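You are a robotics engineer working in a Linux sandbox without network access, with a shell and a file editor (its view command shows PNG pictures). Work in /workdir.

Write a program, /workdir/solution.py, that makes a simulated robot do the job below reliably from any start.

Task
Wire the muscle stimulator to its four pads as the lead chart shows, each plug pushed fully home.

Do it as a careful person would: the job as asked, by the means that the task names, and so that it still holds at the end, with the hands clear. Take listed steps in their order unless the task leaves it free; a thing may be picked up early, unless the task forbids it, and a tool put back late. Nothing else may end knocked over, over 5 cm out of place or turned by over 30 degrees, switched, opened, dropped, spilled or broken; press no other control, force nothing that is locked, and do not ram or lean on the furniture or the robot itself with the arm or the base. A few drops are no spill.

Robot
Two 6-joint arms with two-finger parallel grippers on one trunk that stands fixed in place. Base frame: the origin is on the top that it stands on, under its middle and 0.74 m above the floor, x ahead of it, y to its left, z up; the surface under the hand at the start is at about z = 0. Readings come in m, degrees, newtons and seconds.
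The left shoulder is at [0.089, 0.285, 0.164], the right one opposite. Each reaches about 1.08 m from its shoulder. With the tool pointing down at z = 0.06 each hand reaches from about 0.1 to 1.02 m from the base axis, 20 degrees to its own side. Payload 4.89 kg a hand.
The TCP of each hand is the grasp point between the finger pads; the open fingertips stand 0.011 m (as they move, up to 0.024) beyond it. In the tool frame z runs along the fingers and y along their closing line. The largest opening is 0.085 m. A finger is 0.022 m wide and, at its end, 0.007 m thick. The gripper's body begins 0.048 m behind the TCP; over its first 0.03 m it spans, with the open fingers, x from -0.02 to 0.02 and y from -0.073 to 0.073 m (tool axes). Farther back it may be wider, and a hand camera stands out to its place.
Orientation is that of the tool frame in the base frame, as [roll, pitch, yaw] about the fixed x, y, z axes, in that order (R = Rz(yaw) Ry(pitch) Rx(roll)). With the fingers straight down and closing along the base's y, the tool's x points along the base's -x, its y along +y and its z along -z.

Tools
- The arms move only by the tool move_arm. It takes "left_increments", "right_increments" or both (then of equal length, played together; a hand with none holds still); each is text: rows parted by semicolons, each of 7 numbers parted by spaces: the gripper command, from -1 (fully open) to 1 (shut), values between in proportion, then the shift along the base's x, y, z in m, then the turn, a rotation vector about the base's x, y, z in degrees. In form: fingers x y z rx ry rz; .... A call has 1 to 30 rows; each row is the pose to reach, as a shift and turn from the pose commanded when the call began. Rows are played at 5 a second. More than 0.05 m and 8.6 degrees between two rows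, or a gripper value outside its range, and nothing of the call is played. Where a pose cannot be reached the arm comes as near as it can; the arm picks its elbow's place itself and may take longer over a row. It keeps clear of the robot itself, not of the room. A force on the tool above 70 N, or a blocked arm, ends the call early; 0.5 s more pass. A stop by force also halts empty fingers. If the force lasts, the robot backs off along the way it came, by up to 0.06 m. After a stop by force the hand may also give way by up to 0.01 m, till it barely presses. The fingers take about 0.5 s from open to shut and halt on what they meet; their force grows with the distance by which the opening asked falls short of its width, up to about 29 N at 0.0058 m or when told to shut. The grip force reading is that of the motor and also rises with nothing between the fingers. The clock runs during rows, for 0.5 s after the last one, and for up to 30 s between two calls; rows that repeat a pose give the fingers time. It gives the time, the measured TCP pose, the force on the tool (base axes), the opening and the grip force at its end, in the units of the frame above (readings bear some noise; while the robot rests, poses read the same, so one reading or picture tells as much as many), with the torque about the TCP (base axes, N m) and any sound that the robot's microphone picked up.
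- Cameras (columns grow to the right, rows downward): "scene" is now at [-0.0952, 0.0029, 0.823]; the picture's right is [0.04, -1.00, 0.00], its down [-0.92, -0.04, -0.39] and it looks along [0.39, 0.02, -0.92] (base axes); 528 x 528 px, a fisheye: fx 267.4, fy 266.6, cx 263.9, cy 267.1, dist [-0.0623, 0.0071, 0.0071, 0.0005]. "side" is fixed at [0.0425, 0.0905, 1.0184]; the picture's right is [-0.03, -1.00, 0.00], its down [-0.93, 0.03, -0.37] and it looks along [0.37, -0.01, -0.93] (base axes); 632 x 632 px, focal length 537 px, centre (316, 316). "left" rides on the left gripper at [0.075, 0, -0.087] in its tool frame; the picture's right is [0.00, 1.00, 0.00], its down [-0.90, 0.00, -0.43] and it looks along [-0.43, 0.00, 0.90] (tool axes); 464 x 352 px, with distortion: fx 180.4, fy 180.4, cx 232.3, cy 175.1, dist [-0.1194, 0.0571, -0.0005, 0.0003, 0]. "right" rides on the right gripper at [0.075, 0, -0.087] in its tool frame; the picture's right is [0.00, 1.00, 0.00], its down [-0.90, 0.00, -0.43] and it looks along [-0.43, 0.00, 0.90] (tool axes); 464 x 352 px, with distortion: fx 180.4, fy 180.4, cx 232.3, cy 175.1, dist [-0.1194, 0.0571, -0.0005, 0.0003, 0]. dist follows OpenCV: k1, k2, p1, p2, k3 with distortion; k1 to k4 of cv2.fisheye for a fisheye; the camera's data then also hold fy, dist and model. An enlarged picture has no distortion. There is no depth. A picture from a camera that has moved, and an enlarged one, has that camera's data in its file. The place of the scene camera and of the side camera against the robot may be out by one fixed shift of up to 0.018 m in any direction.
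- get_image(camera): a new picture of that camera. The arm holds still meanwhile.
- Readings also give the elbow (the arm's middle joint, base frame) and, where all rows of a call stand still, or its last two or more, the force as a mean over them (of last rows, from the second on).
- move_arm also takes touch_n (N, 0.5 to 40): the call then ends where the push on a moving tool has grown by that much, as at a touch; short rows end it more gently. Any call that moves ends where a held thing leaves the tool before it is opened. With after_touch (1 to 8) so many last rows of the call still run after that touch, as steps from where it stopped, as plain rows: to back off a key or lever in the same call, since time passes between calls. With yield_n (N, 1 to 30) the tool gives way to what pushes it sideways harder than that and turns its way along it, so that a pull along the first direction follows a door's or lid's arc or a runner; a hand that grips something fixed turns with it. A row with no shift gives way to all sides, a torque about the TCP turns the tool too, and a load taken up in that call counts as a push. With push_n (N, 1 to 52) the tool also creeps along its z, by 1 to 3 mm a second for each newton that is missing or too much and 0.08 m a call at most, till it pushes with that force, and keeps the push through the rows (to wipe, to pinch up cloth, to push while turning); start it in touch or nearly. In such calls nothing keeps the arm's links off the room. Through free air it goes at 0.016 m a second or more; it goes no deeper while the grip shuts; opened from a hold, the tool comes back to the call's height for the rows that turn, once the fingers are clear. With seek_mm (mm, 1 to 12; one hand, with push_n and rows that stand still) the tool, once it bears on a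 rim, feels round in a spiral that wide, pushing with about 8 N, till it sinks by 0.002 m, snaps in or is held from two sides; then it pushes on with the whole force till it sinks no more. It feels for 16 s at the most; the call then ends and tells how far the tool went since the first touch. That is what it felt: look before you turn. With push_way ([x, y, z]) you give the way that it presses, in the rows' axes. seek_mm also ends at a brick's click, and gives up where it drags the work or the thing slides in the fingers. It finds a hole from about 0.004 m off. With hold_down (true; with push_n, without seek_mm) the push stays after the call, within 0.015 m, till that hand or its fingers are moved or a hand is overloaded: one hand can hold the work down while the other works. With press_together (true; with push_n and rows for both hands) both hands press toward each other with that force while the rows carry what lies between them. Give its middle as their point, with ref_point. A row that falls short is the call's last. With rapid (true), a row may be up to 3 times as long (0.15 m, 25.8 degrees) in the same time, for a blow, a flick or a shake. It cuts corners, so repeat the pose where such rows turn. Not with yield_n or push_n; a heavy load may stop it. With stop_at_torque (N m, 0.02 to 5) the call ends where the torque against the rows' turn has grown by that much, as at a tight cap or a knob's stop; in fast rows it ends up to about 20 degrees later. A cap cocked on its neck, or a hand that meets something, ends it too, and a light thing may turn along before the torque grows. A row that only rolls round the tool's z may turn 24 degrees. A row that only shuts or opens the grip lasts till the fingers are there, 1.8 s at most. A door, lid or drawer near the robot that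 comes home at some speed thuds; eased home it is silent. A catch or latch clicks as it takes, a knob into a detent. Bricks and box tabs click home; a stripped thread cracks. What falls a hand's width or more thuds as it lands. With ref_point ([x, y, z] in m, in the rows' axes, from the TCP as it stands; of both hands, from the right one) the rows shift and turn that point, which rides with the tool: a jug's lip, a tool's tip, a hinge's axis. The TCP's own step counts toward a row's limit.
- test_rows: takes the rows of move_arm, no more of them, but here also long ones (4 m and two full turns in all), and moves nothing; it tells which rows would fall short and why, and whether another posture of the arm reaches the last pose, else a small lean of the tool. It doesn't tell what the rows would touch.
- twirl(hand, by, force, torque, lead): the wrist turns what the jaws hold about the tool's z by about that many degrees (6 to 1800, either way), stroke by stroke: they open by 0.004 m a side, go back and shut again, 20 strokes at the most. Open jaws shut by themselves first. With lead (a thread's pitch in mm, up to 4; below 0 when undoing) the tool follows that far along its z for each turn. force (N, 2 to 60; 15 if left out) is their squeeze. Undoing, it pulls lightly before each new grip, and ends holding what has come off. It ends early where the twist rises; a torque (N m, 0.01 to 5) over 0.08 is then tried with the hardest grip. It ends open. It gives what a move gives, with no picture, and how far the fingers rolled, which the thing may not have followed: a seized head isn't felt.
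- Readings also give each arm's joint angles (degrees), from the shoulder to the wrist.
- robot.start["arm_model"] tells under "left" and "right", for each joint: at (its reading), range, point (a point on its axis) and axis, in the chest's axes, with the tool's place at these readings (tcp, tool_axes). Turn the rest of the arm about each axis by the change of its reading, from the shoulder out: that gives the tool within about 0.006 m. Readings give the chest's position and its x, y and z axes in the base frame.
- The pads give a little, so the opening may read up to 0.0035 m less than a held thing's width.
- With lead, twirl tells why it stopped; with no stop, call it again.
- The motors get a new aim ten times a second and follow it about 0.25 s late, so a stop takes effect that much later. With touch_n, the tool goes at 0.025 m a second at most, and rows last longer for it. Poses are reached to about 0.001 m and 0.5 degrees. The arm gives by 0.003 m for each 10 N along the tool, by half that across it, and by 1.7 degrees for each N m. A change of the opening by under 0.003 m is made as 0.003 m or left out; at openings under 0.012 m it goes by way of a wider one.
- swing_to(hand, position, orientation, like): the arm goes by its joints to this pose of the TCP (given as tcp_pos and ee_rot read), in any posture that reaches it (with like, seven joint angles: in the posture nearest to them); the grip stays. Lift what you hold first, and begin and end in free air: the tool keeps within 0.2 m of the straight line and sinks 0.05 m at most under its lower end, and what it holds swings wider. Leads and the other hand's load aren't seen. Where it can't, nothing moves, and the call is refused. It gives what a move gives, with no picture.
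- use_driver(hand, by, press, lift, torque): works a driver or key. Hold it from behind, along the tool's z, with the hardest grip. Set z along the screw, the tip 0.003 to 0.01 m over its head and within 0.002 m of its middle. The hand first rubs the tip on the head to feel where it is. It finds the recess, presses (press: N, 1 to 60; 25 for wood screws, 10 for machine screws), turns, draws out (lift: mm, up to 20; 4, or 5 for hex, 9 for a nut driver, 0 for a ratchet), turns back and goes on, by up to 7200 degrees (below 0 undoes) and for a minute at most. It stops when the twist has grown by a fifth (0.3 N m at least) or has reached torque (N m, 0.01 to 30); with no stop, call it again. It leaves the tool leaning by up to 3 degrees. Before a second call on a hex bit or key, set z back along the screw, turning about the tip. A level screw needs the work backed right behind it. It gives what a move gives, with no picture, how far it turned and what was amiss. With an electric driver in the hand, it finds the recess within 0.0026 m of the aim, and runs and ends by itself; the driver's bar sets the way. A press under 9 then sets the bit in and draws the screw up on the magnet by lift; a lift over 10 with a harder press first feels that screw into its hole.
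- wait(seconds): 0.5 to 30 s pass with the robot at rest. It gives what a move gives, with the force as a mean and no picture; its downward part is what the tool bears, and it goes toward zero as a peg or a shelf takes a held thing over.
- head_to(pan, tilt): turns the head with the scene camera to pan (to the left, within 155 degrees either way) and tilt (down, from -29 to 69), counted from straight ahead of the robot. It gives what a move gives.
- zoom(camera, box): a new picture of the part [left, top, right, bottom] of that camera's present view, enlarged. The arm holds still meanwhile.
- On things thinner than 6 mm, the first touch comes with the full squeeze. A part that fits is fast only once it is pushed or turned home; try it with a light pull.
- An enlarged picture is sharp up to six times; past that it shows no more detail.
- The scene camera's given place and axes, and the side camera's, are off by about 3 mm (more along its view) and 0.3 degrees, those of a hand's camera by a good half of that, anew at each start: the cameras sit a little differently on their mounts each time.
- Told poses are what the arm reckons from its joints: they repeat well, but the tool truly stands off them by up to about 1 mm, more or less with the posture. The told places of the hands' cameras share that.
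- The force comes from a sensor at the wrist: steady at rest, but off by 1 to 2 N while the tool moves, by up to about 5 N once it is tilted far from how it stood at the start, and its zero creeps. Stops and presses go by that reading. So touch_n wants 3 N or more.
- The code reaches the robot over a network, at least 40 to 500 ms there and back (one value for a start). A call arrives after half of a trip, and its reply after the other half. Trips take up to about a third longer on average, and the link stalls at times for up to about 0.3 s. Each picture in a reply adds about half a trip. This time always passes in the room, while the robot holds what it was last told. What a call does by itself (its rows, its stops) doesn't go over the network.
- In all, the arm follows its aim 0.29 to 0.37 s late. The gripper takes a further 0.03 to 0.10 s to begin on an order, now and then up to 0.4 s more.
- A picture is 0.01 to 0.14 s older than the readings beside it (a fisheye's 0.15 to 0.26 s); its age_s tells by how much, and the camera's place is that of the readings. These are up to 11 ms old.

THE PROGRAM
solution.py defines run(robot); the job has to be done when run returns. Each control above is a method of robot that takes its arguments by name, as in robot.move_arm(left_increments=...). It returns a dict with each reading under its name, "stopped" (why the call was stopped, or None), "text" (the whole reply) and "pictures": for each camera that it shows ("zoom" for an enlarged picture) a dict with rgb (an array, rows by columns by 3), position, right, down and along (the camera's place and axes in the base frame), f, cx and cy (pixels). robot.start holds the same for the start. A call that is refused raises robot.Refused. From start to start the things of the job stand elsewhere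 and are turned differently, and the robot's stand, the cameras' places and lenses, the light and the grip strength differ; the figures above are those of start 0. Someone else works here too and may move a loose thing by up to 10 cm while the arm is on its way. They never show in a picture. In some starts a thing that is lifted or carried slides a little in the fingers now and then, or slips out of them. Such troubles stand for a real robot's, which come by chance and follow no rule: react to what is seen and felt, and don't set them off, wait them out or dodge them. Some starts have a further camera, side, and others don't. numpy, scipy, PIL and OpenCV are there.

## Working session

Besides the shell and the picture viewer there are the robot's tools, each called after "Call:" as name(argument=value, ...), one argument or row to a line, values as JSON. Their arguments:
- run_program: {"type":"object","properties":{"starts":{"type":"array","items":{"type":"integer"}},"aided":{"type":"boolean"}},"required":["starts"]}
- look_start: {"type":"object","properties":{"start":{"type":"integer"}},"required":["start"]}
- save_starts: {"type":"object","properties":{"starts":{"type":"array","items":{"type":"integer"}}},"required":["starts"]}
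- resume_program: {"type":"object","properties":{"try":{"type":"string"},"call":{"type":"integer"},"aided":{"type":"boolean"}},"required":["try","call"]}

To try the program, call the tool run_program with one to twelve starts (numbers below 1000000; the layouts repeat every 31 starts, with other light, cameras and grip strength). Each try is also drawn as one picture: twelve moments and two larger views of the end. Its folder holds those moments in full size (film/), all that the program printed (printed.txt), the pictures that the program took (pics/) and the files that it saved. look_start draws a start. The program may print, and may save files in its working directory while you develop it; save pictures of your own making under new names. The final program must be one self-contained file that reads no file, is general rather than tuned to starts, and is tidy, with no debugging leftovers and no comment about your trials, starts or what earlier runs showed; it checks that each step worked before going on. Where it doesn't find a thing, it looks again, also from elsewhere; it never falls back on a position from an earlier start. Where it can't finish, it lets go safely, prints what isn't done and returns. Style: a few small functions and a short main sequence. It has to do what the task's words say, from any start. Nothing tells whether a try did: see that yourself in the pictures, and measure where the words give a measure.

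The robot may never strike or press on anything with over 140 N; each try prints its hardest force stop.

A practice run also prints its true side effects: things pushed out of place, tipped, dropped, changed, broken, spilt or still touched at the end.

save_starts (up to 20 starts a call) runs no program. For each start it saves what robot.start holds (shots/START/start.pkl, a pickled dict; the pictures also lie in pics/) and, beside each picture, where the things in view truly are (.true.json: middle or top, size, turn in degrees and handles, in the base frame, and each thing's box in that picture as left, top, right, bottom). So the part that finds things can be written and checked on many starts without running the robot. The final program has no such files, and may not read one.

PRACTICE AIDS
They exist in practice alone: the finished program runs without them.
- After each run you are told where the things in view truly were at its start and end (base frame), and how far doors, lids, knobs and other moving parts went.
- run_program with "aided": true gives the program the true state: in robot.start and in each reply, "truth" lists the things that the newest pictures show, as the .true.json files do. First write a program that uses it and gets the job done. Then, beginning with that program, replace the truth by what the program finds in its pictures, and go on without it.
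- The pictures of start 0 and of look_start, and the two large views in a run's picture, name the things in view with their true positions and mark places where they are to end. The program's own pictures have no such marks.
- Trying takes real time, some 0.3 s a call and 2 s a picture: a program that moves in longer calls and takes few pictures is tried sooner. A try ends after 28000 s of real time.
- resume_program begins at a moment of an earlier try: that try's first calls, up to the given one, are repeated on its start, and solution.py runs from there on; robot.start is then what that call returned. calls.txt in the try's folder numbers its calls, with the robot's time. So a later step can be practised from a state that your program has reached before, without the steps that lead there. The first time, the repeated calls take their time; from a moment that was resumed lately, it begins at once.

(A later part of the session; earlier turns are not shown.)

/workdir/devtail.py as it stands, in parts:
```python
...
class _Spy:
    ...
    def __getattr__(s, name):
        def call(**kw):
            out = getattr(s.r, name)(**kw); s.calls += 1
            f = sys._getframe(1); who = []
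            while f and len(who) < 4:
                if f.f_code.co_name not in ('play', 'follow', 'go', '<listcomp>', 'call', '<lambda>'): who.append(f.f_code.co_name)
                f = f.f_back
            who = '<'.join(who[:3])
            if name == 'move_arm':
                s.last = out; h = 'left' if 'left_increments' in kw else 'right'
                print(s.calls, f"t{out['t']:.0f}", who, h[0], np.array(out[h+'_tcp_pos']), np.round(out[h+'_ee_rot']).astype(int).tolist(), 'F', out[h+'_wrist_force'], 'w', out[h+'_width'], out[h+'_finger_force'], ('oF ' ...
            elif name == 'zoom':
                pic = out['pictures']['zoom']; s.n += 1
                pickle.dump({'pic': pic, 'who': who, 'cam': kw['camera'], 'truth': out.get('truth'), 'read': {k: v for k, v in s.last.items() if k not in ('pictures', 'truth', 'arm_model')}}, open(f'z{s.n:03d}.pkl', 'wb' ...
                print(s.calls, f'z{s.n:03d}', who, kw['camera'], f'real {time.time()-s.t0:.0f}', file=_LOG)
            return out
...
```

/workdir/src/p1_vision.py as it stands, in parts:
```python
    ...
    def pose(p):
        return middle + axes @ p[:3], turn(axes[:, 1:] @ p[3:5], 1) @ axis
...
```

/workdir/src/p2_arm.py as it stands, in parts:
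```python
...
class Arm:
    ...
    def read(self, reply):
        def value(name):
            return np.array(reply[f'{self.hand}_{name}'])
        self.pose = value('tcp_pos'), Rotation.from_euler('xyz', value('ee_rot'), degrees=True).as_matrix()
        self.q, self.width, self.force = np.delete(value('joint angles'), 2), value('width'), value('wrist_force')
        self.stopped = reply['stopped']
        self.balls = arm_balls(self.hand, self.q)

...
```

```bash
cd /workdir; cat > lg.sh <<'E'
#!/bin/bash
grep -v -E "look_over|^    \('(pad|output)', np|^ +\[|travel<park|clear_the_view" runs/$1/log.txt | sed 's/<take_step//; s/<trial//; s/<run//g; s/array//g; s/the commanded pose.*//' | cut -c1-${2:-200}
E
chmod +x lg.sh; ./lg.sh 022_start11 | grep -v "^## \[" | head -75; echo; ./lg.sh 022_start7 | tail -12
```

```text
8 z002 look<look_at_chart<read_wiring scene real 29
11 z005 look<read_wiring scene real 38
    ('pinch', 'left', ([  0.2355,   0.4315,   0.    , 160.    ]), (0, 20), np.float64(0.04002499219237898))
    ('landing', (([  0.12,   0.24,   0.  , -90.  ]), 90))
    ('work', 'green', ['pad', 'output'], 'move_lead', ([  0.2355,   0.4315,   0.    , 160.    ]), '')
15 t26 travel<pinch<move_lead l [0.2622 0.4221 0.1104] [-180, -20, 160] F [-0.5, -0.5, 0.4] w 0.0164 0.0  {"left joints allow a turn about the tool's z of": [130.0, -210.0]}  
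16 z009 look<sight<pinch left real 67
17 t28 come_down<pinch<move_lead l [0.2367 0.4237 0.0459] [-180, -20, 169] F [-0.4, 0.1, 0.5] w 0.0161 0.1  {"left joints allow a turn about the tool's z of": [130.0, -210.0]}  
18 t30 come_down<pinch<move_lead l [0.2336 0.4247 0.0266] [-180, -20, 169] F [-0.9, -0.3, 0.9] w 0.0161 0.0  {"left joints allow a turn about the tool's z of": [130.0, -210.0], 'stopped in row 6 (left
19 t31 grip<take<pinch l [0.2336 0.4247 0.0266] [-180, -20, 169] F [-0.8, 0.0, 0.3] w 0.0024 24.6  {'left_mean force': [-0.62, -0.11, 0.56], 'right_mean force': [1.09, -0.06, -0.54], "left joints allo
20 t32 move_lead l [0.2345 0.4242 0.0345] [180, -20, 169] F [2.1, -0.7, -1.0] w 0.0024 24.7  {"left joints allow a turn about the tool's z of": [130.0, -210.0], 'stopped in row 1 (left hand)': "the fo
21 t33 move_lead l [0.2339 0.4251 0.0407] [-180, -20, 169] F [6.7, -2.0, -3.8] w 0.0024 25.2  {"left joints allow a turn about the tool's z of": [130.0, -210.0]}  
22 t35 grip<let_go<move_lead l [0.2344 0.4249 0.0404] [-180, -20, 169] F [0.2, 0.2, -0.5] w 0.0157 0.1  {'left_mean force': [0.33, 0.08, -0.71], 'right_mean force': [1.13, -0.06, -0.46], "left joints 
23 t36 let_go<move_lead l [0.2461 0.4231 0.1391] [-180, -20, 169] F [-0.9, 0.0, -0.6] w 0.0157 0.0  {"left joints allow a turn about the tool's z of": [130.0, -210.0]}  
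## green lead: it does not come up freely
    ('work', 'green', ['pad', 'output'], 'slide_back', ([0.34 , 0.398, 0.   , 3.   ]), (np.float64(0.021057125647830355),))
28 t48 travel<slide_back r [0.2094 0.2885 0.3458] [-169, -3, -32] F [0.9, -0.7, -0.6] w 0.0 18.4  {"right joints allow a turn about the tool's z of": [250.0, -90.0]}  
29 t51 travel<slide_back r [0.2279 0.3785 0.106 ] [-170, -12, 1] F [0.4, 0.1, 0.5] w 0.0 18.4  {"right joints allow a turn about the tool's z of": [180.0, -60.0]}  
30 t54 slide_back r [0.2396 0.3885 0.0485] [-170, -12, 1] F [0.8, 0.1, -0.4] w 0.0 18.1  {"right joints allow a turn about the tool's z of": [170.0, -60.0]}  
31 t56 slide_back r [0.2646 0.3904 0.0482] [-170, -12, 1] F [0.2, -0.9, 0.3] w 0.0 18.1  {"right joints allow a turn about the tool's z of": [290.0, -60.0], 'stopped in row 11 (right hand)': "the forc
32 t59 slide_back r [0.2782 0.3917 0.0483] [-170, -11, 1] F [-9.9, -0.3, 1.2] w 0.0 17.3  {"right joints allow a turn about the tool's z of": [290.0, -60.0]}  
33 t61 grip<let_go<withdraw r [0.2774 0.3918 0.0479] [-170, -11, 1] F [-0.4, 0.7, 0.0] w 0.0255 0.0  {'left_mean force': [-0.04, 0.76, 0.52], 'right_mean force': [-0.19, 0.7, -0.24], "right joints all
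34 t62 let_go<withdraw r [0.2751 0.384  0.1474] [-170, -12, 1] F [1.1, -0.5, -0.5] w 0.0259 0.0  {"right joints allow a turn about the tool's z of": [290.0, -60.0]}  
    ('pinch', 'left', ([  0.2475,   0.4765,   0.    , 160.    ]), (0, 20), np.float64(0.041487950057818))
    ('landing', (([  0.12,   0.22,   0.  , -90.  ]), 90))
    ('work', 'green', ['pad', 'output'], 'move_lead', ([  0.2475,   0.4765,   0.    , 160.    ]), '')
40 t79 travel<pinch<move_lead l [0.3269 0.4144 0.1902] [178, -18, 152] F [-0.4, -0.1, 0.5] w 0.0157 0.1  {"left joints allow a turn about the tool's z of": [130.0, -210.0]}  
41 t80 travel<pinch<move_lead l [0.2738 0.4672 0.1107] [-180, -20, 160] F [-1.1, -0.6, 0.6] w 0.0157 0.1  {"left joints allow a turn about the tool's z of": [120.0, -220.0]}  
42 z016 look<sight<pinch left real 179
43 t82 come_down<pinch<move_lead l [0.2514 0.4682 0.0462] [-180, -20, 166] F [-1.0, 0.3, 0.7] w 0.0157 0.0  {"left joints allow a turn about the tool's z of": [120.0, -220.0]}  
44 t84 come_down<pinch<move_lead l [0.2475 0.4692 0.0265] [-180, -20, 166] F [-0.4, 0.3, 0.6] w 0.0157 0.1  {"left joints allow a turn about the tool's z of": [120.0, -220.0], 'stopped in row 6 (left 
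45 t85 grip<take<pinch l [0.2475 0.4692 0.0265] [-180, -20, 166] F [-0.5, 0.5, 0.4] w 0.0024 25.5  {'left_mean force': [-0.79, 0.45, 0.52], 'right_mean force': [1.23, -0.13, 0.41], "left joints allow 
46 t91 move_lead l [0.2467 0.4707 0.1492] [-180, -20, 165] F [-1.1, 0.2, -0.1] w 0.0024 24.8  {"left joints allow a turn about the tool's z of": [120.0, -220.0], 'stopped in row 5 (left hand)': "the f
47 t93 move_lead l [0.2475 0.4697 0.0415] [-180, -20, 165] F [-0.5, 0.3, 0.7] w 0.0024 24.8  {"left joints allow a turn about the tool's z of": [120.0, -220.0]}  
48 t94 grip<let_go<move_lead l [0.2476 0.4697 0.0415] [-180, -20, 166] F [-0.5, 0.0, 0.9] w 0.0157 0.0  {'left_mean force': [-0.57, -0.08, 0.8], 'right_mean force': [1.24, -0.13, 0.42], "left joints a
49 t96 let_go<move_lead l [0.2605 0.4659 0.1393] [180, -20, 166] F [-1.1, -0.1, 0.1] w 0.0157 0.0  {"left joints allow a turn about the tool's z of": [120.0, -220.0]}  
## green lead: it does not come up freely
    ('pinch', 'left', ([  0.246,   0.43 ,   0.   , 170.   ]), (0, 20), np.float64(0.04118859065323793))
    ('landing', (([  0.12,   0.22,   0.  , -90.  ]), 90))
    ('work', 'green', ['pad', 'output'], 'move_lead', ([  0.246,   0.43 ,   0.   , 170.   ]), '')
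55 t109 travel<pinch<move_lead l [0.2917 0.4115 0.1378] [180, -19, 167] F [-0.2, -0.7, 1.3] w 0.0157 0.0  {"left joints allow a turn about the tool's z of": [140.0, -200.0]}  
56 t110 travel<pinch<move_lead l [0.2744 0.4254 0.1105] [-180, -20, 170] F [-1.1, -0.4, 0.6] w 0.0157 0.0  {"left joints allow a turn about the tool's z of": [140.0, -200.0]}  
57 z020 look<sight<pinch left real 252
58 t111 come_down<pinch<move_lead l [0.2448 0.4226 0.0462] [180, -20, 170] F [-0.9, -0.2, 0.8] w 0.0157 0.0  {"left joints allow a turn about the tool's z of": [140.0, -210.0]}  
59 t113 come_down<pinch<move_lead l [0.2419 0.4235 0.0296] [180, -20, 170] F [-2.1, -0.9, 3.3] w 0.0157 0.0  {"left joints allow a turn about the tool's z of": [130.0, -210.0], 'stopped in row 6 (left
## green lead: something lies in the way of the fingers
60 t114 grip<let_go<withdraw l [0.2422 0.4234 0.0292] [180, -20, 170] F [-1.2, -1.5, 3.1] w 0.0262 0.0  {'left_mean force': [-1.5, -1.53, 3.3], 'right_mean force': [1.18, -0.15, 0.51], "left joints al
61 t116 let_go<withdraw l [0.2551 0.4207 0.1269] [180, -20, 170] F [-0.9, 0.3, 0.0] w 0.0262 0.0  {"left joints allow a turn about the tool's z of": [140.0, -210.0]}  
    ('work', 'red', ['pad', 'output'], 'plug_in', ([  0.189 ,  -0.0065,   0.    , 170.    ]), ('left', 48))
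66 t128 travel<pick_plug<plug_in l [ 0.2642 -0.0322  0.1147] [-178, -46, 165] F [-2.0, -1.1, 0.0] w 0.0262 0.1  {"left joints allow a turn about the tool's z of": [190.0, -150.0]}  
67 t129 travel<pick_plug<plug_in l [ 0.2699 -0.0206  0.0838] [-180, -48, 170] F [-2.1, -1.2, 0.3] w 0.0262 0.0  {"left joints allow a turn about the tool's z of": [190.0, -150.0]}  
68 z024 look<sight<pick_plug left real 294
69 t130 come_down<pick_plug<plug_in l [ 0.2093 -0.0097  0.0426] [180, -48, 173] F [-1.1, -1.2, 0.6] w 0.0262 0.0  {"left joints allow a turn about the tool's z of": [190.0, -150.0]}  
70 t132 come_down<pick_plug<plug_in l [ 0.2009 -0.0084  0.0242] [180, -48, 173] F [-0.6, -0.7, 2.4] w 0.0262 0.0  {"left joints allow a turn about the tool's z of": [200.0, -150.0]}  
71 z025 look<pick_plug<plug_in left real 298
    ('plug', 1.0, ([-3.11  , -0.4137,  1.3049,  0.3934,  0.0925, -0.0548]))
    ('hold', ([-0.004 ,  0.    ,  0.0209]), ([0.6997, 0.    , 0.7144]))
72 t133 grip<take<pick_plug l [ 0.201  -0.0085  0.0245] [-180, -48, 173] F [-1.6, -2.2, 1.4] w 0.0119 24.6  {'left_mean force': [-1.11, -2.04, 1.58], 'right_mean force': [1.38, -0.31, 0.41], "left joi
73 t135 pick_plug<plug_in l [ 0.2005 -0.0079  0.1038] [180, -48, 173] F [-1.9, -1.5, -1.1] w 0.0119 25.2  {"left joints allow a turn about the tool's z of": [200.0, -150.0]}  
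74 z026 look<check_hold<pick_plug left real 308
    ('plug', 0.69, ([ 0.0048, -0.0782,  0.0384,  0.0176,  0.2084, -0.0788]))
75 t140 travel<carry<plug_in l [0.3001 0.1651 0.18  ] [-145, 31, 63] F [-1.7, -1.4, -0.5] w 0.0119 24.6  {"left joints allow a turn about the tool's z of": [50.0, -290.0]}  
76 t142 travel<carry<plug_in l [0.3049 0.2192 0.1976] [-180, 44, 15] F [-0.9, -1.4, -0.7] w 0.0119 24.5  {"left joints allow a turn about the tool's z of": [0.0, -340.0]}  
77 z027 look<carry<plug_in left real 330
    ('flat', np.float64(0.92), ([ 0.2617,  0.155 ,  0.0015, -3.6971,  0.1789, -0.2419]))
78 t143 take_aim<plug_in l [0.245  0.2046 0.1099] [-180, 44, 15] F [-1.2, -1.2, 0.0] w 0.0119 24.5  {"left joints allow a turn about the tool's z of": [10.0, -340.0]}  
79 z028 look<take_aim<plug_in left real 337
    ('flat', np.float64(0.93), ([ 0.2617,  0.155 ,  0.0021, -3.6522,  0.1207, -0.2332]))
80 z029 look<check_hold<plug_in left real 339
    ('plug', 0.65, ([ 0.3885,  0.0434, -0.0425,  0.0224,  0.2421, -0.0778]))
81 t145 plug_in l [0.2445 0.2054 0.0826] [-180, 44, 15] F [-1.7, -1.2, 0.5] w 0.0119 25.2  {"left joints allow a turn about the tool's z of": [10.0, -340.0]}  
82 t146 find_hole<plug_in l [0.2442 0.2055 0.0729] [-180, 44, 15] F [-1.5, -1.0, 0.3] w 0.0119 24.9  {"left joints allow a turn about the tool's z of": [10.0, -340.0]}  
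83 t148 find_hole<plug_in l [0.2451 0.2056 0.0681] [-180, 44, 15] F [-1.0, -0.6, 0.4] w 0.0119 24.6  {"left joints allow a turn about the tool's z of": [10.0, -340.0], 'stopped in row 8 (left hand)': 
    ('peck', (0, 0), 2.5, (([-0.0037, -0.0011,  0.0212]), ([0.6997, 0.    , 0.7144])))
84 t149 find_hole<plug_in l [0.2438 0.2057 0.0755] [-180, 44, 15] F [-1.3, -1.2, -1.1] w 0.0119 25.0  {"left joints allow a turn about the tool's z of": [10.0, -340.0]}  

12 z005 look<read_wiring scene real 42
## [('red', 'C', 2), ('blue', 'B', 1), ('yellow', 'D', 3), ('green', 'A', 0)] {'pad': ([ 0.228,  0.152,  0.   , -3.   ]), 'output': ([0.338, 0.396, 0.   , 0.   ])}
    ('work', 'red', ['pad', 'output'], 'slide_back', ([0.338, 0.396, 0.   , 0.   ]), (np.float64(0.02199103157047677),))
16 t30 travel<slide_back r [0.2083 0.2902 0.3481] [-169, -3, -34] F [-0.2, -0.2, 0.5] w 0.0 19.7  {"right joints allow a turn about the tool's z of": [250.0, -90.0]}  
17 t33 travel<slide_back r [0.2247 0.3821 0.1056] [-170, -12, -2] F [-0.4, -0.1, 1.1] w 0.0 20.4  {"right joints allow a turn about the tool's z of": [170.0, -60.0]}  
18 t36 slide_back r [0.2375 0.3927 0.0484] [-170, -12, -2] F [-0.4, 0.0, 0.9] w 0.0 19.9  {"right joints allow a turn about the tool's z of": [160.0, -60.0]}  
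19 t39 slide_back r [0.2663 0.3928 0.0479] [-170, -12, -2] F [-1.9, 0.2, 0.5] w 0.0 20.3  {"right joints allow a turn about the tool's z of": [280.0, -60.0], 'stopped in row 12 (right hand)': "the for
20 t42 slide_back r [0.2799 0.3931 0.0498] [-170, -12, -2] F [-0.4, 0.0, 0.8] w 0.0 19.9  {"right joints allow a turn about the tool's z of": [280.0, -60.0], 'stopped in row 7 (right hand)': "the forc
## red lead: the right arm did not get there: stopped in row 7 (right hand): the force on the tool changed by as much as was asked; 
21 t43 grip<let_go<withdraw r [0.2793 0.3932 0.0488] [-170, -12, -2] F [-0.6, -0.2, 0.5] w 0.0261 0.1  {'left_mean force': [0.74, 0.08, -0.37], 'right_mean force': [-0.45, -0.1, 0.74], "right joints a
22 t45 let_go<withdraw r [0.2707 0.3857 0.147 ] [-170, -12, -2] F [-0.3, 0.1, 0.5] w 0.0261 0.1  {"right joints allow a turn about the tool's z of": [280.0, -60.0]}  
## [('red', 'C', 2), ('blue', 'B', 1), ('yellow', 'D', 3), ('green', 'A', 0)] {'pad': ([ 0.228,  0.152,  0.   , -3.   ]), 'output': ([0.352, 0.396, 0.   , 0.   ])}
```

```bash
cd /workdir && ./lg.sh 022_start2 | grep -v "^## \[" | head -80
```

```text
8 z002 look<look_at_chart<read_wiring scene real 33
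11 z005 look<read_wiring scene real 43
    ('pinch', 'left', ([  0.2475,   0.613 ,   0.    , 170.    ]), (0, 0), np.float64(0.059434838268476876))
    ('landing', (([ 0.48, -0.06,  0.  ,  0.  ]), 90))
    ('work', 'green', ['pad', 'output'], 'move_lead', ([  0.2475,   0.613 ,   0.    , 170.    ]), '')
15 t29 travel<pinch<move_lead l [0.3723 0.5055 0.257 ] [-180, 0, 154] F [0.5, -0.5, -0.2] w 0.016 0.1  {"left joints allow a turn about the tool's z of": [110.0, -240.0]}  
16 t31 travel<pinch<move_lead l [0.2478 0.6123 0.1135] [180, 0, 170] F [0.6, -0.1, -0.1] w 0.016 0.0  {"left joints allow a turn about the tool's z of": [90.0, -260.0]}  
17 z009 look<sight<pinch left real 75
18 t33 come_down<pinch<move_lead l [0.2481 0.605  0.0445] [180, 0, 176] F [-0.2, 0.5, 0.5] w 0.016 0.0  {"left joints allow a turn about the tool's z of": [90.0, -250.0]}  
19 t35 come_down<pinch<move_lead l [0.2482 0.6055 0.0238] [180, 0, 176] F [0.4, -0.2, 0.9] w 0.016 0.1  {"left joints allow a turn about the tool's z of": [90.0, -250.0], 'stopped in row 6 (left hand)
20 t37 grip<take<pinch l [0.2481 0.6054 0.0239] [180, 0, 176] F [0.0, -0.4, 0.6] w 0.0028 25.8  {'left_mean force': [0.06, -0.34, 0.82], 'right_mean force': [0.46, -0.62, 0.04], "left joints allow a t
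21 t39 move_lead l [0.2492 0.6047 0.0433] [180, 0, 176] F [1.5, 0.1, -0.2] w 0.0028 25.8  {"left joints allow a turn about the tool's z of": [90.0, -250.0], 'stopped in row 1 (left hand)': "the force 
22 t40 move_lead l [0.2481 0.6061 0.0377] [-180, 0, 176] F [3.5, -0.2, -0.4] w 0.0028 25.5  {"left joints allow a turn about the tool's z of": [90.0, -250.0]}  
23 t41 grip<let_go<move_lead l [0.2471 0.6061 0.0386] [-180, 0, 176] F [0.0, 0.5, -0.2] w 0.016 0.1  {'left_mean force': [0.63, 0.13, -0.07], 'right_mean force': [0.46, -0.62, 0.02], "left joints allo
24 t43 let_go<move_lead l [0.2474 0.6059 0.138 ] [180, 0, 176] F [0.3, -0.1, -1.0] w 0.016 0.0  {"left joints allow a turn about the tool's z of": [90.0, -250.0]}  
## green lead: it does not come up freely
    ('pinch', 'left', ([  0.216 ,   0.6175,   0.    , 170.    ]), (0, 20), np.float64(0.060466933112239114))
    ('landing', (([ 0.48, -0.06,  0.  ,  0.  ]), 90))
    ('work', 'green', ['pad', 'output'], 'move_lead', ([  0.216 ,   0.6175,   0.    , 170.    ]), '')
30 t61 travel<pinch<move_lead l [0.3975 0.4786 0.262 ] [176, -14, 152] F [0.0, 0.8, 0.3] w 0.016 0.1  {"left joints allow a turn about the tool's z of": [120.0, -220.0]}  
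31 t63 travel<pinch<move_lead l [0.2441 0.6123 0.1107] [180, -20, 170] F [0.6, 0.1, 0.7] w 0.016 0.0  {"left joints allow a turn about the tool's z of": [100.0, -240.0]}  
32 z013 look<sight<pinch left real 143
33 t65 come_down<pinch<move_lead l [0.2191 0.6059 0.046 ] [-180, -20, 176] F [0.1, -0.1, 0.4] w 0.016 0.0  {"left joints allow a turn about the tool's z of": [110.0, -240.0]}  
34 t68 come_down<pinch<move_lead l [0.2148 0.6069 0.0265] [-180, -20, 176] F [-0.4, -0.1, 1.4] w 0.016 0.1  {"left joints allow a turn about the tool's z of": [100.0, -240.0], 'stopped in row 6 (left 
35 t69 grip<take<pinch l [0.2149 0.6069 0.0265] [-180, -20, 176] F [-0.2, -0.5, 0.7] w 0.0024 25.8  {'left_mean force': [-0.24, -0.15, 0.57], 'right_mean force': [0.48, -0.57, 0.07], "left joints allo
36 t75 move_lead l [0.2146 0.6087 0.1347] [-180, -20, 175] F [0.1, 0.1, 0.4] w 0.0024 25.8  {"left joints allow a turn about the tool's z of": [100.0, -240.0], 'stopped in row 5 (left hand)': "the for
37 t77 move_lead l [0.2149 0.6072 0.0413] [180, -20, 176] F [-0.6, -0.1, 0.3] w 0.0024 26.0  {"left joints allow a turn about the tool's z of": [100.0, -240.0]}  
38 t78 grip<let_go<move_lead l [0.2148 0.6077 0.0412] [180, -20, 176] F [-0.5, 2.5, 0.7] w 0.0153 0.0  {'left_mean force': [-0.4, 1.87, 0.48], 'right_mean force': [0.5, -0.6, 0.09], "left joints allow
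39 t80 let_go<move_lead l [0.2284 0.6065 0.1387] [180, -20, 176] F [-0.4, 0.2, -0.6] w 0.0155 0.0  {"left joints allow a turn about the tool's z of": [110.0, -240.0]}  
## green lead: it does not come up freely
    ('work', 'red', ['pad', 'output'], 'slide_back', ([ 0.328,  0.506,  0.   , 15.   ]), (np.float64(0.018721390035426333),))
45 t94 travel<slide_back r [0.2018 0.2998 0.4142] [-162, 10, -37] F [0.5, -0.4, 0.1] w 0.0 20.7  {"right joints allow a turn about the tool's z of": [240.0, -100.0]}  
46 t98 travel<slide_back r [0.2287 0.4383 0.0975] [-150, -10, 9] F [1.4, 0.0, -0.2] w 0.0 20.9  {"right joints allow a turn about the tool's z of": [180.0, -50.0]}  
47 t101 slide_back r [0.2331 0.4698 0.0456] [-150, -10, 9] F [1.7, -0.4, -0.3] w 0.0 20.9  {"right joints allow a turn about the tool's z of": [170.0, -50.0]}  
48 t104 slide_back r [0.2512 0.4747 0.046 ] [-150, -10, 9] F [0.3, 0.1, -0.1] w 0.0 20.9  {"right joints allow a turn about the tool's z of": [290.0, -50.0], 'stopped in row 9 (right hand)': "the forc
49 t106 slide_back r [0.2604 0.4789 0.0465] [-150, -10, 9] F [-10.0, -2.1, 0.6] w 0.0 21.0  {"right joints allow a turn about the tool's z of": [290.0, -50.0]}  
50 t107 grip<let_go<withdraw r [0.2598 0.4787 0.0468] [-150, -10, 10] F [-1.0, 0.4, 0.4] w 0.0256 0.0  {'left_mean force': [0.66, 0.21, 0.12], 'right_mean force': [-0.7, 0.08, 0.09], "right joints all
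51 t109 let_go<withdraw r [0.2637 0.4575 0.1398] [-149, -11, 9] F [1.3, -0.2, -0.6] w 0.026 0.0  {"right joints allow a turn about the tool's z of": [290.0, -50.0]}  
    ('pinch', 'right', ([ 0.15  ,  0.1765,  0.    , 40.    ]), (0, 0), np.float64(0.038418745424597105))
    ('landing', (([ 0.46, -0.06,  0.  ,  0.  ]), -90))
    ('work', 'red', ['pad', 'output'], 'move_lead', ([ 0.15  ,  0.1765,  0.    , 40.    ]), '')
57 t128 travel<pinch<move_lead r [0.13   0.1557 0.2573] [-177, -3, 27] F [0.3, 0.4, 0.1] w 0.016 0.1  {"right joints allow a turn about the tool's z of": [310.0, -30.0]}  
58 t130 travel<pinch<move_lead r [0.15   0.1763 0.1134] [-180, 0, 40] F [0.1, 0.1, 0.8] w 0.016 0.2  {"right joints allow a turn about the tool's z of": [320.0, -20.0]}  
59 z020 look<sight<pinch right real 278
60 t132 come_down<pinch<move_lead r [0.1502 0.175  0.0451] [180, 0, 40] F [0.0, -0.1, 0.2] w 0.016 0.0  {"right joints allow a turn about the tool's z of": [320.0, -20.0]}  
61 t134 come_down<pinch<move_lead r [0.15   0.1759 0.0243] [180, 0, 40] F [0.5, -0.3, 1.0] w 0.016 0.1  {"right joints allow a turn about the tool's z of": [320.0, -20.0], 'stopped in row 6 (right han
62 t136 grip<take<pinch r [0.15   0.1759 0.0242] [180, 0, 40] F [0.2, -0.5, 0.6] w 0.0024 25.9  {'left_mean force': [0.67, 0.14, 0.12], 'right_mean force': [0.16, -0.27, 0.58], "right joints allow a t
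63 t157 move_lead r [0.1496 0.1767 0.5429] [180, 0, 40] F [0.1, 0.1, -0.8] w 0.0024 25.9  {"right joints allow a turn about the tool's z of": [320.0, -20.0]}  
64 t162 move_lead r [ 0.4605 -0.0606  0.5224] [-180, 0, -90] F [0.1, 0.2, 0.5] w 0.0024 25.5  {"right joints allow a turn about the tool's z of": [230.0, -110.0]}  
65 t167 move_lead r [ 0.7491 -0.0602  0.1368] [-180, 0, -90] F [-1.6, -0.5, 1.0] w 0.0024 26.0  {"right joints allow a turn about the tool's z of": [240.0, -100.0]}  
66 t169 move_lead r [ 0.8101 -0.0597  0.0601] [180, 0, -90] F [-0.6, 0.1, 0.3] w 0.0024 25.1  {"right joints allow a turn about the tool's z of": [240.0, -100.0]}  
67 t170 grip<let_go<move_lead r [ 0.8103 -0.0603  0.0599] [-180, 0, -90] F [0.3, -0.4, 0.3] w 0.0164 0.0  {'left_mean force': [0.45, 0.21, -0.12], 'right_mean force': [0.01, -0.28, 0.27], "right joint
68 t172 let_go<move_lead r [ 0.8105 -0.0603  0.1598] [-180, 0, -90] F [-0.4, -0.1, -0.1] w 0.0164 0.1  {"right joints allow a turn about the tool's z of": [240.0, -100.0]}  
    ('pinch', 'left', ([ 0.1995,  0.592 ,  0.    , 20.    ]), (180, 20), np.float64(0.08925945328087101))
    ('landing', (([ 0.46, -0.04,  0.  ,  0.  ]), 90))
    ('work', 'green', ['pad', 'output'], 'move_lead', ([ 0.1995,  0.592 ,  0.    , 20.    ]), '')
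74 t198 travel<pinch<move_lead l [0.3778 0.4843 0.2639] [177, -15, 175] F [-0.1, -0.8, 0.0] w 0.0155 0.0  {"left joints allow a turn about the tool's z of": [140.0, -200.0]}  
75 t201 travel<pinch<move_lead l [0.2266 0.6017 0.1106] [-180, -20, -160] F [0.3, -0.4, 0.0] w 0.0155 0.0  {"left joints allow a turn about the tool's z of": [130.0, -210.0]}  
76 z024 look<sight<pinch left real 450
77 t203 come_down<pinch<move_lead l [0.2045 0.5866 0.0461] [180, -20, -157] F [0.4, -0.2, 0.2] w 0.0155 0.0  {"left joints allow a turn about the tool's z of": [130.0, -220.0]}  
78 t205 come_down<pinch<move_lead l [0.2008 0.5861 0.0264] [180, -20, -157] F [0.6, -0.4, 1.0] w 0.0155 0.1  {"left joints allow a turn about the tool's z of": [130.0, -220.0], 'stopped in row 6 (left
79 t207 grip<take<pinch l [0.2009 0.5858 0.0265] [180, -20, -157] F [0.3, 0.0, 0.2] w 0.0024 26.0  {'left_mean force': [0.22, -0.26, 0.37], 'right_mean force': [-0.15, 0.07, 0.24], "left joints allow 
80 t214 move_lead l [0.1997 0.587  0.1767] [180, -20, -158] F [0.1, -0.1, -1.1] w 0.0024 26.2  {"left joints allow a turn about the tool's z of": [130.0, -220.0], 'stopped in row 6 (left hand)': "the 
81 t216 move_lead l [0.2001 0.59   0.063 ] [-180, -20, -158] F [-2.4, -1.7, 5.2] w 0.0024 25.8  {"left joints allow a turn about the tool's z of": [130.0, -220.0], 'stops so far': '1, the hardest at 7
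82 t218 grip<let_go<move_lead l [0.1984 0.5905 0.0646] [180, -20, -157] F [-3.5, 5.9, -0.9] w 0.014 0.1  {'left_mean force': [-2.81, 4.57, -0.41], 'right_mean force': [0.04, 0.03, 0.12], "left joints 
83 t220 let_go<move_lead l [0.2122 0.5943 0.1617] [-180, -20, -158] F [0.3, -0.8, -1.0] w 0.0155 0.0  {"left joints allow a turn about the tool's z of": [130.0, -210.0], 'stops so far': '1, the hardes
## green lead: it does not come up freely
```

View /workdir/runs/022_start2/film.png

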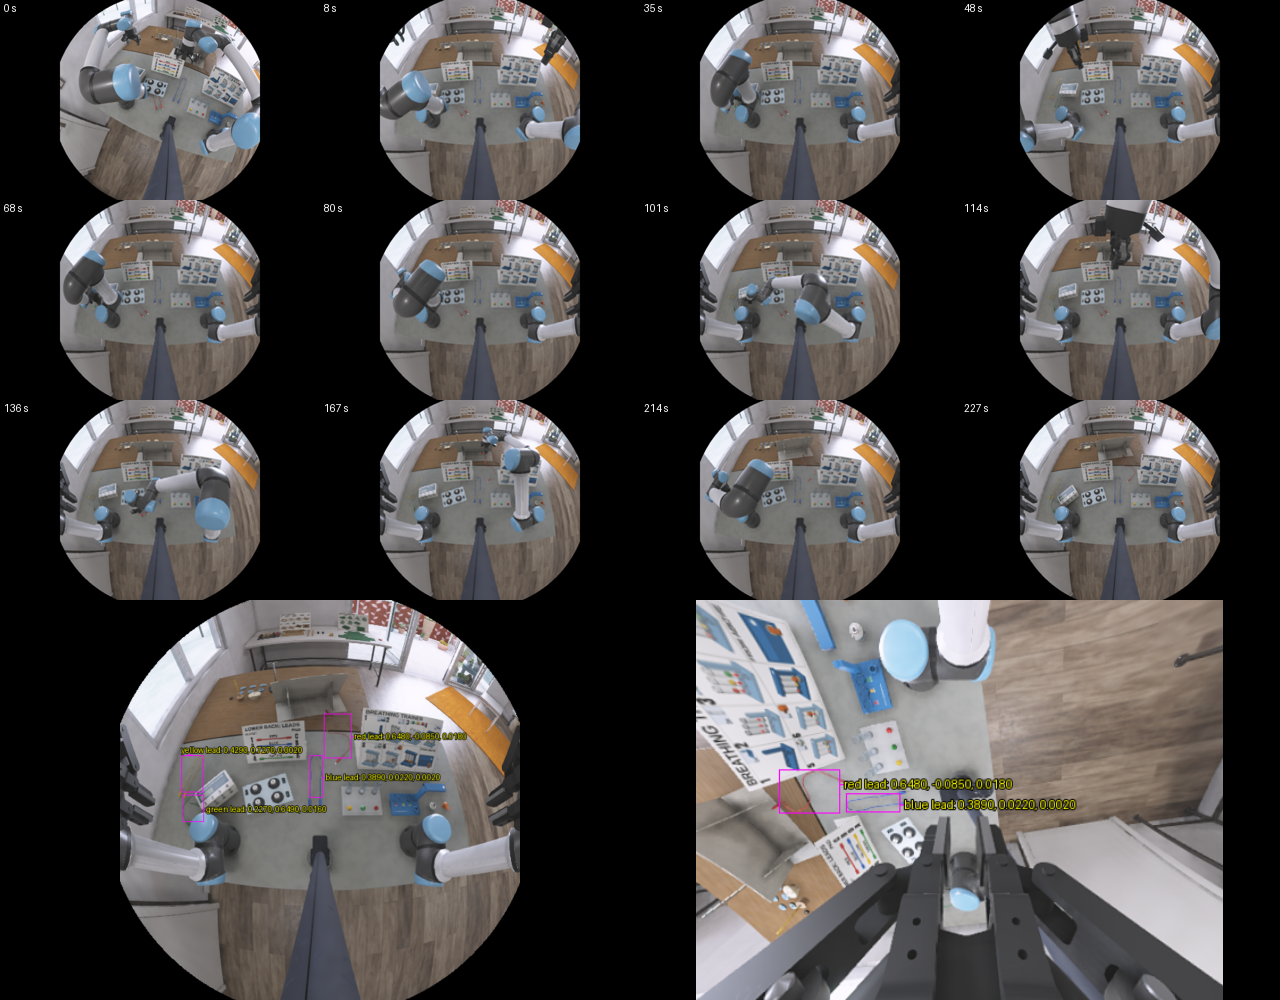

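```bash
cd /workdir && cat > lg.sh <<'E'
#!/bin/bash
grep -v -E "look_over|^    \('(pad|output)', np|^ +\[|travel<park|clear_the_view|^## \[" runs/$1/log.txt | sed -E "s/<take_step//; s/<trial//; s/<run//g; s/array//g; s/np.float64//g; s/\{.*\}//; s/the commanded pose.*//; s/the force on the tool changed by as much as was asked/TOUCH/" | cut -c1-${2:-190}
E
python - <<'E'
s=open('/workdir/devtail.py').read()
s=s.replace("""{k: v for k, v in out.items() if k not in s.start and k != 'truth'} or '', ""","")
s=s.replace("""if 'sound' in l or 'click' in l or 'thud' in l]""","""if 'sound' in l or 'click' in l or 'thud' in l or 'hear' in l or 'hardest' in l]""")
open('/workdir/devtail.py','w').write(s)
E
./lg.sh 022_start6; grep -o "{.*}" runs/022_start6/log.txt | grep -o -E "['\"][a-z_ ]+[a-z_ '(0-9)]*['\"]:" | sort | uniq -c
```

```text
9 z002 look<look_at_chart<read_wiring scene real 40
12 z005 look<read_wiring scene real 50
    ('work', 'green', ['pad', 'output'], 'slide_back', ([ 0.304,  0.492,  0.   , -3.   ]), ((0.035999999999999976),))
16 t32 travel<slide_back l [0.3752 0.3251 0.4038] [165, -18, -128] F [0.6, 0.7, 0.8] w 0.0 27.1    
17 t36 travel<slide_back l [0.1847 0.5976 0.1192] [135, -6, 4] F [4.1, 2.0, 3.2] w 0.0 27.6    
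18 t38 travel<slide_back l [0.204  0.56   0.0811] [130, -3, 1] F [3.5, 3.0, 3.6] w 0.0 26.7    
19 t42 slide_back l [0.2072 0.5144 0.0422] [130, -3, 1] F [3.3, 2.4, 3.6] w 0.0 27.7    
20 t44 slide_back l [0.2257 0.5133 0.0424] [130, -3, 1] F [3.3, 2.2, 3.1] w 0.0 27.2    row 8 (left hand): TOUCH; the c
21 t46 slide_back l [0.233  0.5131 0.0423] [130, -3, 0] F [4.1, 2.4, 3.8] w 0.0 27.4    row 6 (left hand): TOUCH; the c
## green lead: the left arm did not get there: stopped in row 6 (left hand): TOUCH; 
22 t48 grip<let_go<withdraw l [0.2329 0.5131 0.0422] [130, -3, 1] F [5.0, 2.6, 3.5] w 0.026 0.0    
23 t50 let_go<withdraw l [0.2318 0.5436 0.1279] [130, -3, 1] F [3.6, 2.0, 3.8] w 0.026 0.1    
    ('pinch', 'left', ([  0.237,   0.652,   0.   , 160.   ]), (0, 0), (0.03749999999999999))
    ('landing', (([  0.46,   0.04,   0.  , -15.  ]), 90))
    ('work', 'green', ['pad', 'output'], 'move_lead', ([  0.237,   0.652,   0.   , 160.   ]), '')
29 t72 travel<pinch<move_lead l [0.4076 0.4944 0.2891] [-180, 0, 143] F [0.6, 0.6, 0.3] w 0.016 0.0    
30 t75 travel<pinch<move_lead l [0.2371 0.652  0.1134] [180, 0, 160] F [0.4, 0.7, 0.6] w 0.016 0.0    
31 z012 look<sight<pinch left real 150
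32 t77 come_down<pinch<move_lead l [0.2322 0.6444 0.0449] [180, 0, 172] F [0.7, 0.5, 0.6] w 0.016 0.2    
33 t79 come_down<pinch<move_lead l [0.2324 0.6454 0.0241] [180, 0, 172] F [0.5, -0.2, 0.9] w 0.016 0.0    row 6 (left hand): TOUCH; the c
34 t81 grip<take<pinch l [0.2324 0.6453 0.0241] [180, 0, 172] F [1.1, -0.1, 0.3] w 0.0024 36.8    
35 t102 move_lead l [0.2369 0.651  0.5429] [-180, 0, 160] F [0.6, 0.0, -0.3] w 0.0024 36.7    
36 t107 move_lead l [0.4019 0.1981 0.543 ] [-180, 0, 97] F [0.6, 0.5, -0.2] w 0.0024 36.9    
37 t112 move_lead l [ 0.6216 -0.0037  0.2915] [180, 0, 75] F [0.3, -0.1, -0.2] w 0.0024 36.4    
38 t116 move_lead l [ 0.7981 -0.0504  0.0602] [180, 0, 75] F [0.3, -0.3, -0.4] w 0.0024 36.6    
39 t117 grip<let_go<move_lead l [ 0.7979 -0.0505  0.06  ] [180, 0, 75] F [0.4, -0.1, -0.3] w 0.0155 0.0    
40 t119 let_go<move_lead l [ 0.7982 -0.0508  0.16  ] [180, 0, 75] F [-0.7, 0.4, -0.9] w 0.0155 0.1    
    ('work', 'red', ['pad', 'output'], 'slide_back', ([ 0.314,  0.492,  0.   , -3.   ]), ((0.025999999999999968),))
46 t135 travel<slide_back l [0.3672 0.2942 0.4198] [167, -18, -134] F [-0.8, 0.4, 1.4] w 0.0 30.0    
47 t140 travel<slide_back l [0.2084 0.6002 0.1307] [136, -8, -2] F [4.3, 1.0, 3.7] w 0.0 30.2    
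48 t142 travel<slide_back l [0.2142 0.5596 0.0807] [130, -3, 1] F [3.9, 2.0, 3.7] w 0.0 29.6    
49 t145 slide_back l [0.217  0.5138 0.0423] [130, -3, 1] F [4.1, 3.0, 3.8] w 0.0 29.5    
50 t148 slide_back l [0.2365 0.513  0.0422] [130, -3, 1] F [4.1, 2.5, 4.2] w 0.0 30.4    row 9 (left hand): TOUCH; the c
51 t150 slide_back l [0.2405 0.513  0.0428] [130, -3, 0] F [3.9, 2.1, 3.9] w 0.0 29.3    row 4 (left hand): TOUCH; the c
## red lead: the left arm did not get there: stopped in row 4 (left hand): TOUCH; 
52 t151 grip<let_go<withdraw l [0.2403 0.513  0.0428] [130, -3, 1] F [3.1, 1.7, 4.4] w 0.026 0.1    
53 t153 let_go<withdraw l [0.2384 0.543  0.1278] [130, -3, 1] F [3.4, 2.9, 3.5] w 0.026 0.0    
    ('work', 'red', ['pad', 'output'], 'plug_in', ([  0.114,   0.127,   0.   , 150.   ]), ('left', 48))
59 t173 travel<pick_plug<plug_in l [0.1849 0.0855 0.0841] [-180, -48, 150] F [0.2, -0.5, 1.4] w 0.026 0.1    
60 z019 look<sight<pick_plug left real 371
61 t175 come_down<pick_plug<plug_in l [0.1237 0.1133 0.0423] [-180, -48, 147] F [0.0, 0.4, 1.2] w 0.026 0.1    
62 t178 come_down<pick_plug<plug_in l [0.1159 0.1187 0.0238] [-180, -49, 147] F [-0.6, -0.5, 1.2] w 0.026 0.1    
63 z020 look<pick_plug<plug_in left real 377
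    ('plug', 1.0, ([-3.4199,  0.5493,  0.9693,  0.7818,  0.6889, -0.0623]))
    ('hold', ([-0.0047, -0.    ,  0.0201]), ([0.6885, 0.    , 0.7252]))
64 t180 grip<take<pick_plug l [0.1159 0.1186 0.0241] [180, -48, 147] F [-1.2, -0.5, 1.3] w 0.012 36.4    
65 t181 pick_plug<plug_in l [0.1155 0.1186 0.1043] [180, -48, 147] F [-0.8, -0.6, 0.7] w 0.012 36.7    
66 z021 look<check_hold<pick_plug left real 387
    ('plug', 0.66, ([-0.2929, -0.1139, -0.039 ,  0.0011,  0.2892, -0.0501]))
67 t187 travel<carry<plug_in l [0.2397 0.2076 0.172 ] [147, 31, -93] F [-0.8, -1.2, 0.3] w 0.012 36.9    
68 t189 travel<carry<plug_in l [0.2677 0.2433 0.1976] [180, 44, -45] F [-0.9, -0.6, 0.2] w 0.012 36.5    
69 z022 look<carry<plug_in left real 417
    ('flat', (0.95), ([ 0.246 ,  0.2544,  0.0011,  2.7588, -0.0362, -0.169 ]))
70 t192 take_aim<plug_in l [0.2178 0.2842 0.108 ] [-180, 43, -45] F [-0.3, -0.3, 1.2] w 0.012 36.5    
71 z023 look<take_aim<plug_in left real 425
    ('flat', (0.9), ([ 0.2457,  0.2539,  0.0011,  2.7276,  0.0585, -0.1377]))
72 z024 look<check_hold<plug_in left real 426
    ('plug', 0.62, ([ 1.2203, -0.0134,  0.1858,  0.013 ,  0.0327,  0.0518]))
73 t194 plug_in l [0.2181 0.284  0.0816] [-180, 43, -45] F [-0.3, -0.7, 0.9] w 0.012 37.1    
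74 t195 find_hole<plug_in l [0.2181 0.2841 0.0721] [-180, 43, -45] F [-0.2, -0.9, 0.8] w 0.012 37.0    
75 t198 find_hole<plug_in l [0.218  0.2841 0.0644] [180, 44, -45] F [-1.3, -0.1, 2.1] w 0.012 37.3    row 10 (left hand): TOUCH; the 
    ('peck', (0, 0), 4.9, (([-0.0041, -0.001 ,  0.0207]), ([0.6885, 0.    , 0.7252])))
76 t201 push_home<plug_in l [0.2179 0.2841 0.0597] [180, 44, -45] F [-0.7, 0.4, 0.3] w 0.012 36.9    row 8 (left hand): TOUCH; the c
    ('pushed', 9.7, ([-4.3326,  0.1082,  0.0922]))
77 t202 grip<push_home<plug_in l [0.2179 0.2841 0.0597] [-180, 44, -45] F [-0.2, -0.6, -0.5] w 0.0168 0.2    
78 t204 grip<push_home<plug_in l [0.2182 0.284  0.0598] [-180, 44, -45] F [-1.0, -1.0, 0.5] w 0.012 37.2    
79 t205 push_home<plug_in l [0.2183 0.2839 0.0586] [-180, 44, -45] F [-1.1, -0.5, 0.5] w 0.012 37.2    row 5 (left hand): TOUCH; the c
    ('pushed', 10.8, ([-3.2326, -0.0647, -0.3335]))
80 t207 grip<let_go<push_home l [0.2183 0.2839 0.0587] [-180, 44, -45] F [-1.0, -0.7, 0.4] w 0.0256 0.1    
81 t208 let_go<push_home<plug_in l [0.238  0.2641 0.1479] [-180, 43, -45] F [-0.5, -0.9, 0.4] w 0.0256 0.1    
87 z028 look<check_seats<survey scene real 484
    ('flat', (0.92), ([ 0.2506,  0.253 ,  0.0062,  2.6877, -0.3304, -0.2012]))
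    ('seat', 'red', 0.82, 1.5, 0.79)
    ('work', 'red', ['output'], 'plug_in', ([  0.0825,   0.0955,   0.    , 210.    ]), ('left', 16))
88 t226 travel<pick_plug<plug_in l [0.1129 0.1132 0.1126] [180, -16, -150] F [1.8, 1.1, 1.4] w 0.0256 0.1    
89 z029 look<sight<pick_plug left real 493
90 t228 come_down<pick_plug<plug_in l [0.0873 0.1023 0.0478] [180, -16, -150] F [1.4, 1.0, 1.8] w 0.0256 0.1    
91 t230 come_down<pick_plug<plug_in l [0.0846 0.1    0.0264] [180, -16, -150] F [1.0, 0.3, 1.7] w 0.0256 0.0    
92 z030 look<pick_plug<plug_in left real 498
    ('plug', 1.0, ([ 0.4023, -0.5077,  1.3059, -0.1278, -1.3948, -0.0221]))
    ('hold', ([0.0053, 0.    , 0.0214]), ([0.9679, 0.    , 0.2514]))
93 t232 grip<take<pick_plug l [0.0848 0.1    0.0265] [180, -16, -150] F [1.0, 1.1, 2.0] w 0.012 37.1    
94 t234 pick_plug<plug_in l [0.085  0.1005 0.1059] [180, -16, -150] F [0.9, 0.9, 1.0] w 0.012 36.9    
95 z031 look<check_hold<pick_plug left real 507
    ('plug', 0.79, ([ 0.6678,  0.0744, -0.1742,  0.0079,  0.1812, -0.0333]))
96 t240 travel<carry<plug_in l [0.2981 0.504  0.2326] [166, -15, -13] F [1.6, 1.1, 0.8] w 0.012 36.4    
97 t242 travel<carry<plug_in l [0.2818 0.5989 0.1867] [154, -13, 3] F [1.6, 1.4, 0.9] w 0.012 36.4    
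98 z032 look<carry<plug_in left real 525
    ('flat', (0.98), ([ 0.3102,  0.4925,  0.001 , -4.0137,  0.0497,  0.0073]))
99 t244 take_aim<plug_in l [0.2465 0.5693 0.1237] [154, -13, 2] F [2.0, 1.2, 2.0] w 0.012 35.9    
100 z033 look<take_aim<plug_in left real 529
    ('flat', (0.99), ([ 0.3104,  0.4925,  0.0009, -4.0402,  0.0793, -0.1522]))
101 z034 look<check_hold<plug_in left real 530
    ('plug', 0.72, ([ 0.5978,  0.0102, -0.2735, -0.0018, -0.1641, -0.0877]))
102 t247 plug_in l [0.209  0.5733 0.0545] [154, -13, 2] F [1.6, 1.0, 2.1] w 0.012 37.0    
103 t248 find_hole<plug_in l [0.2183 0.5722 0.0546] [154, -13, 2] F [1.5, 1.6, 1.7] w 0.012 36.5    
104 t251 find_hole<plug_in l [0.2263 0.572  0.0551] [154, -13, 2] F [4.4, 1.3, 1.3] w 0.012 37.0    row 10 (left hand): TOUCH; the 
    ('peck', (0, 0), 5.5, (([ 0.0066, -0.0009,  0.0217]), ([0.9679, 0.    , 0.2514])))
## red lead: there is no room to hold the stimulator
105 t254 grip<let_go<withdraw l [0.2252 0.5719 0.0552] [154, -13, 2] F [1.6, 1.7, 1.1] w 0.0256 0.2    
106 t256 let_go<withdraw l [0.2165 0.5893 0.1502] [154, -13, 2] F [1.9, 1.9, 1.2] w 0.0256 0.0    
     70 "left joints allow a turn about the tool's z of":
      2 "right joints allow a turn about the tool's z of":
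     10 'left_mean force':
      5 'output':
      5 'pad':
     10 'right_mean force':
      2 'stopped in row 10 (left hand)':
      1 'stopped in row 4 (left hand)':
      1 'stopped in row 5 (left hand)':
      2 'stopped in row 6 (left hand)':
      2 'stopped in row 8 (left hand)':
      1 'stopped in row 9 (left hand)':
```

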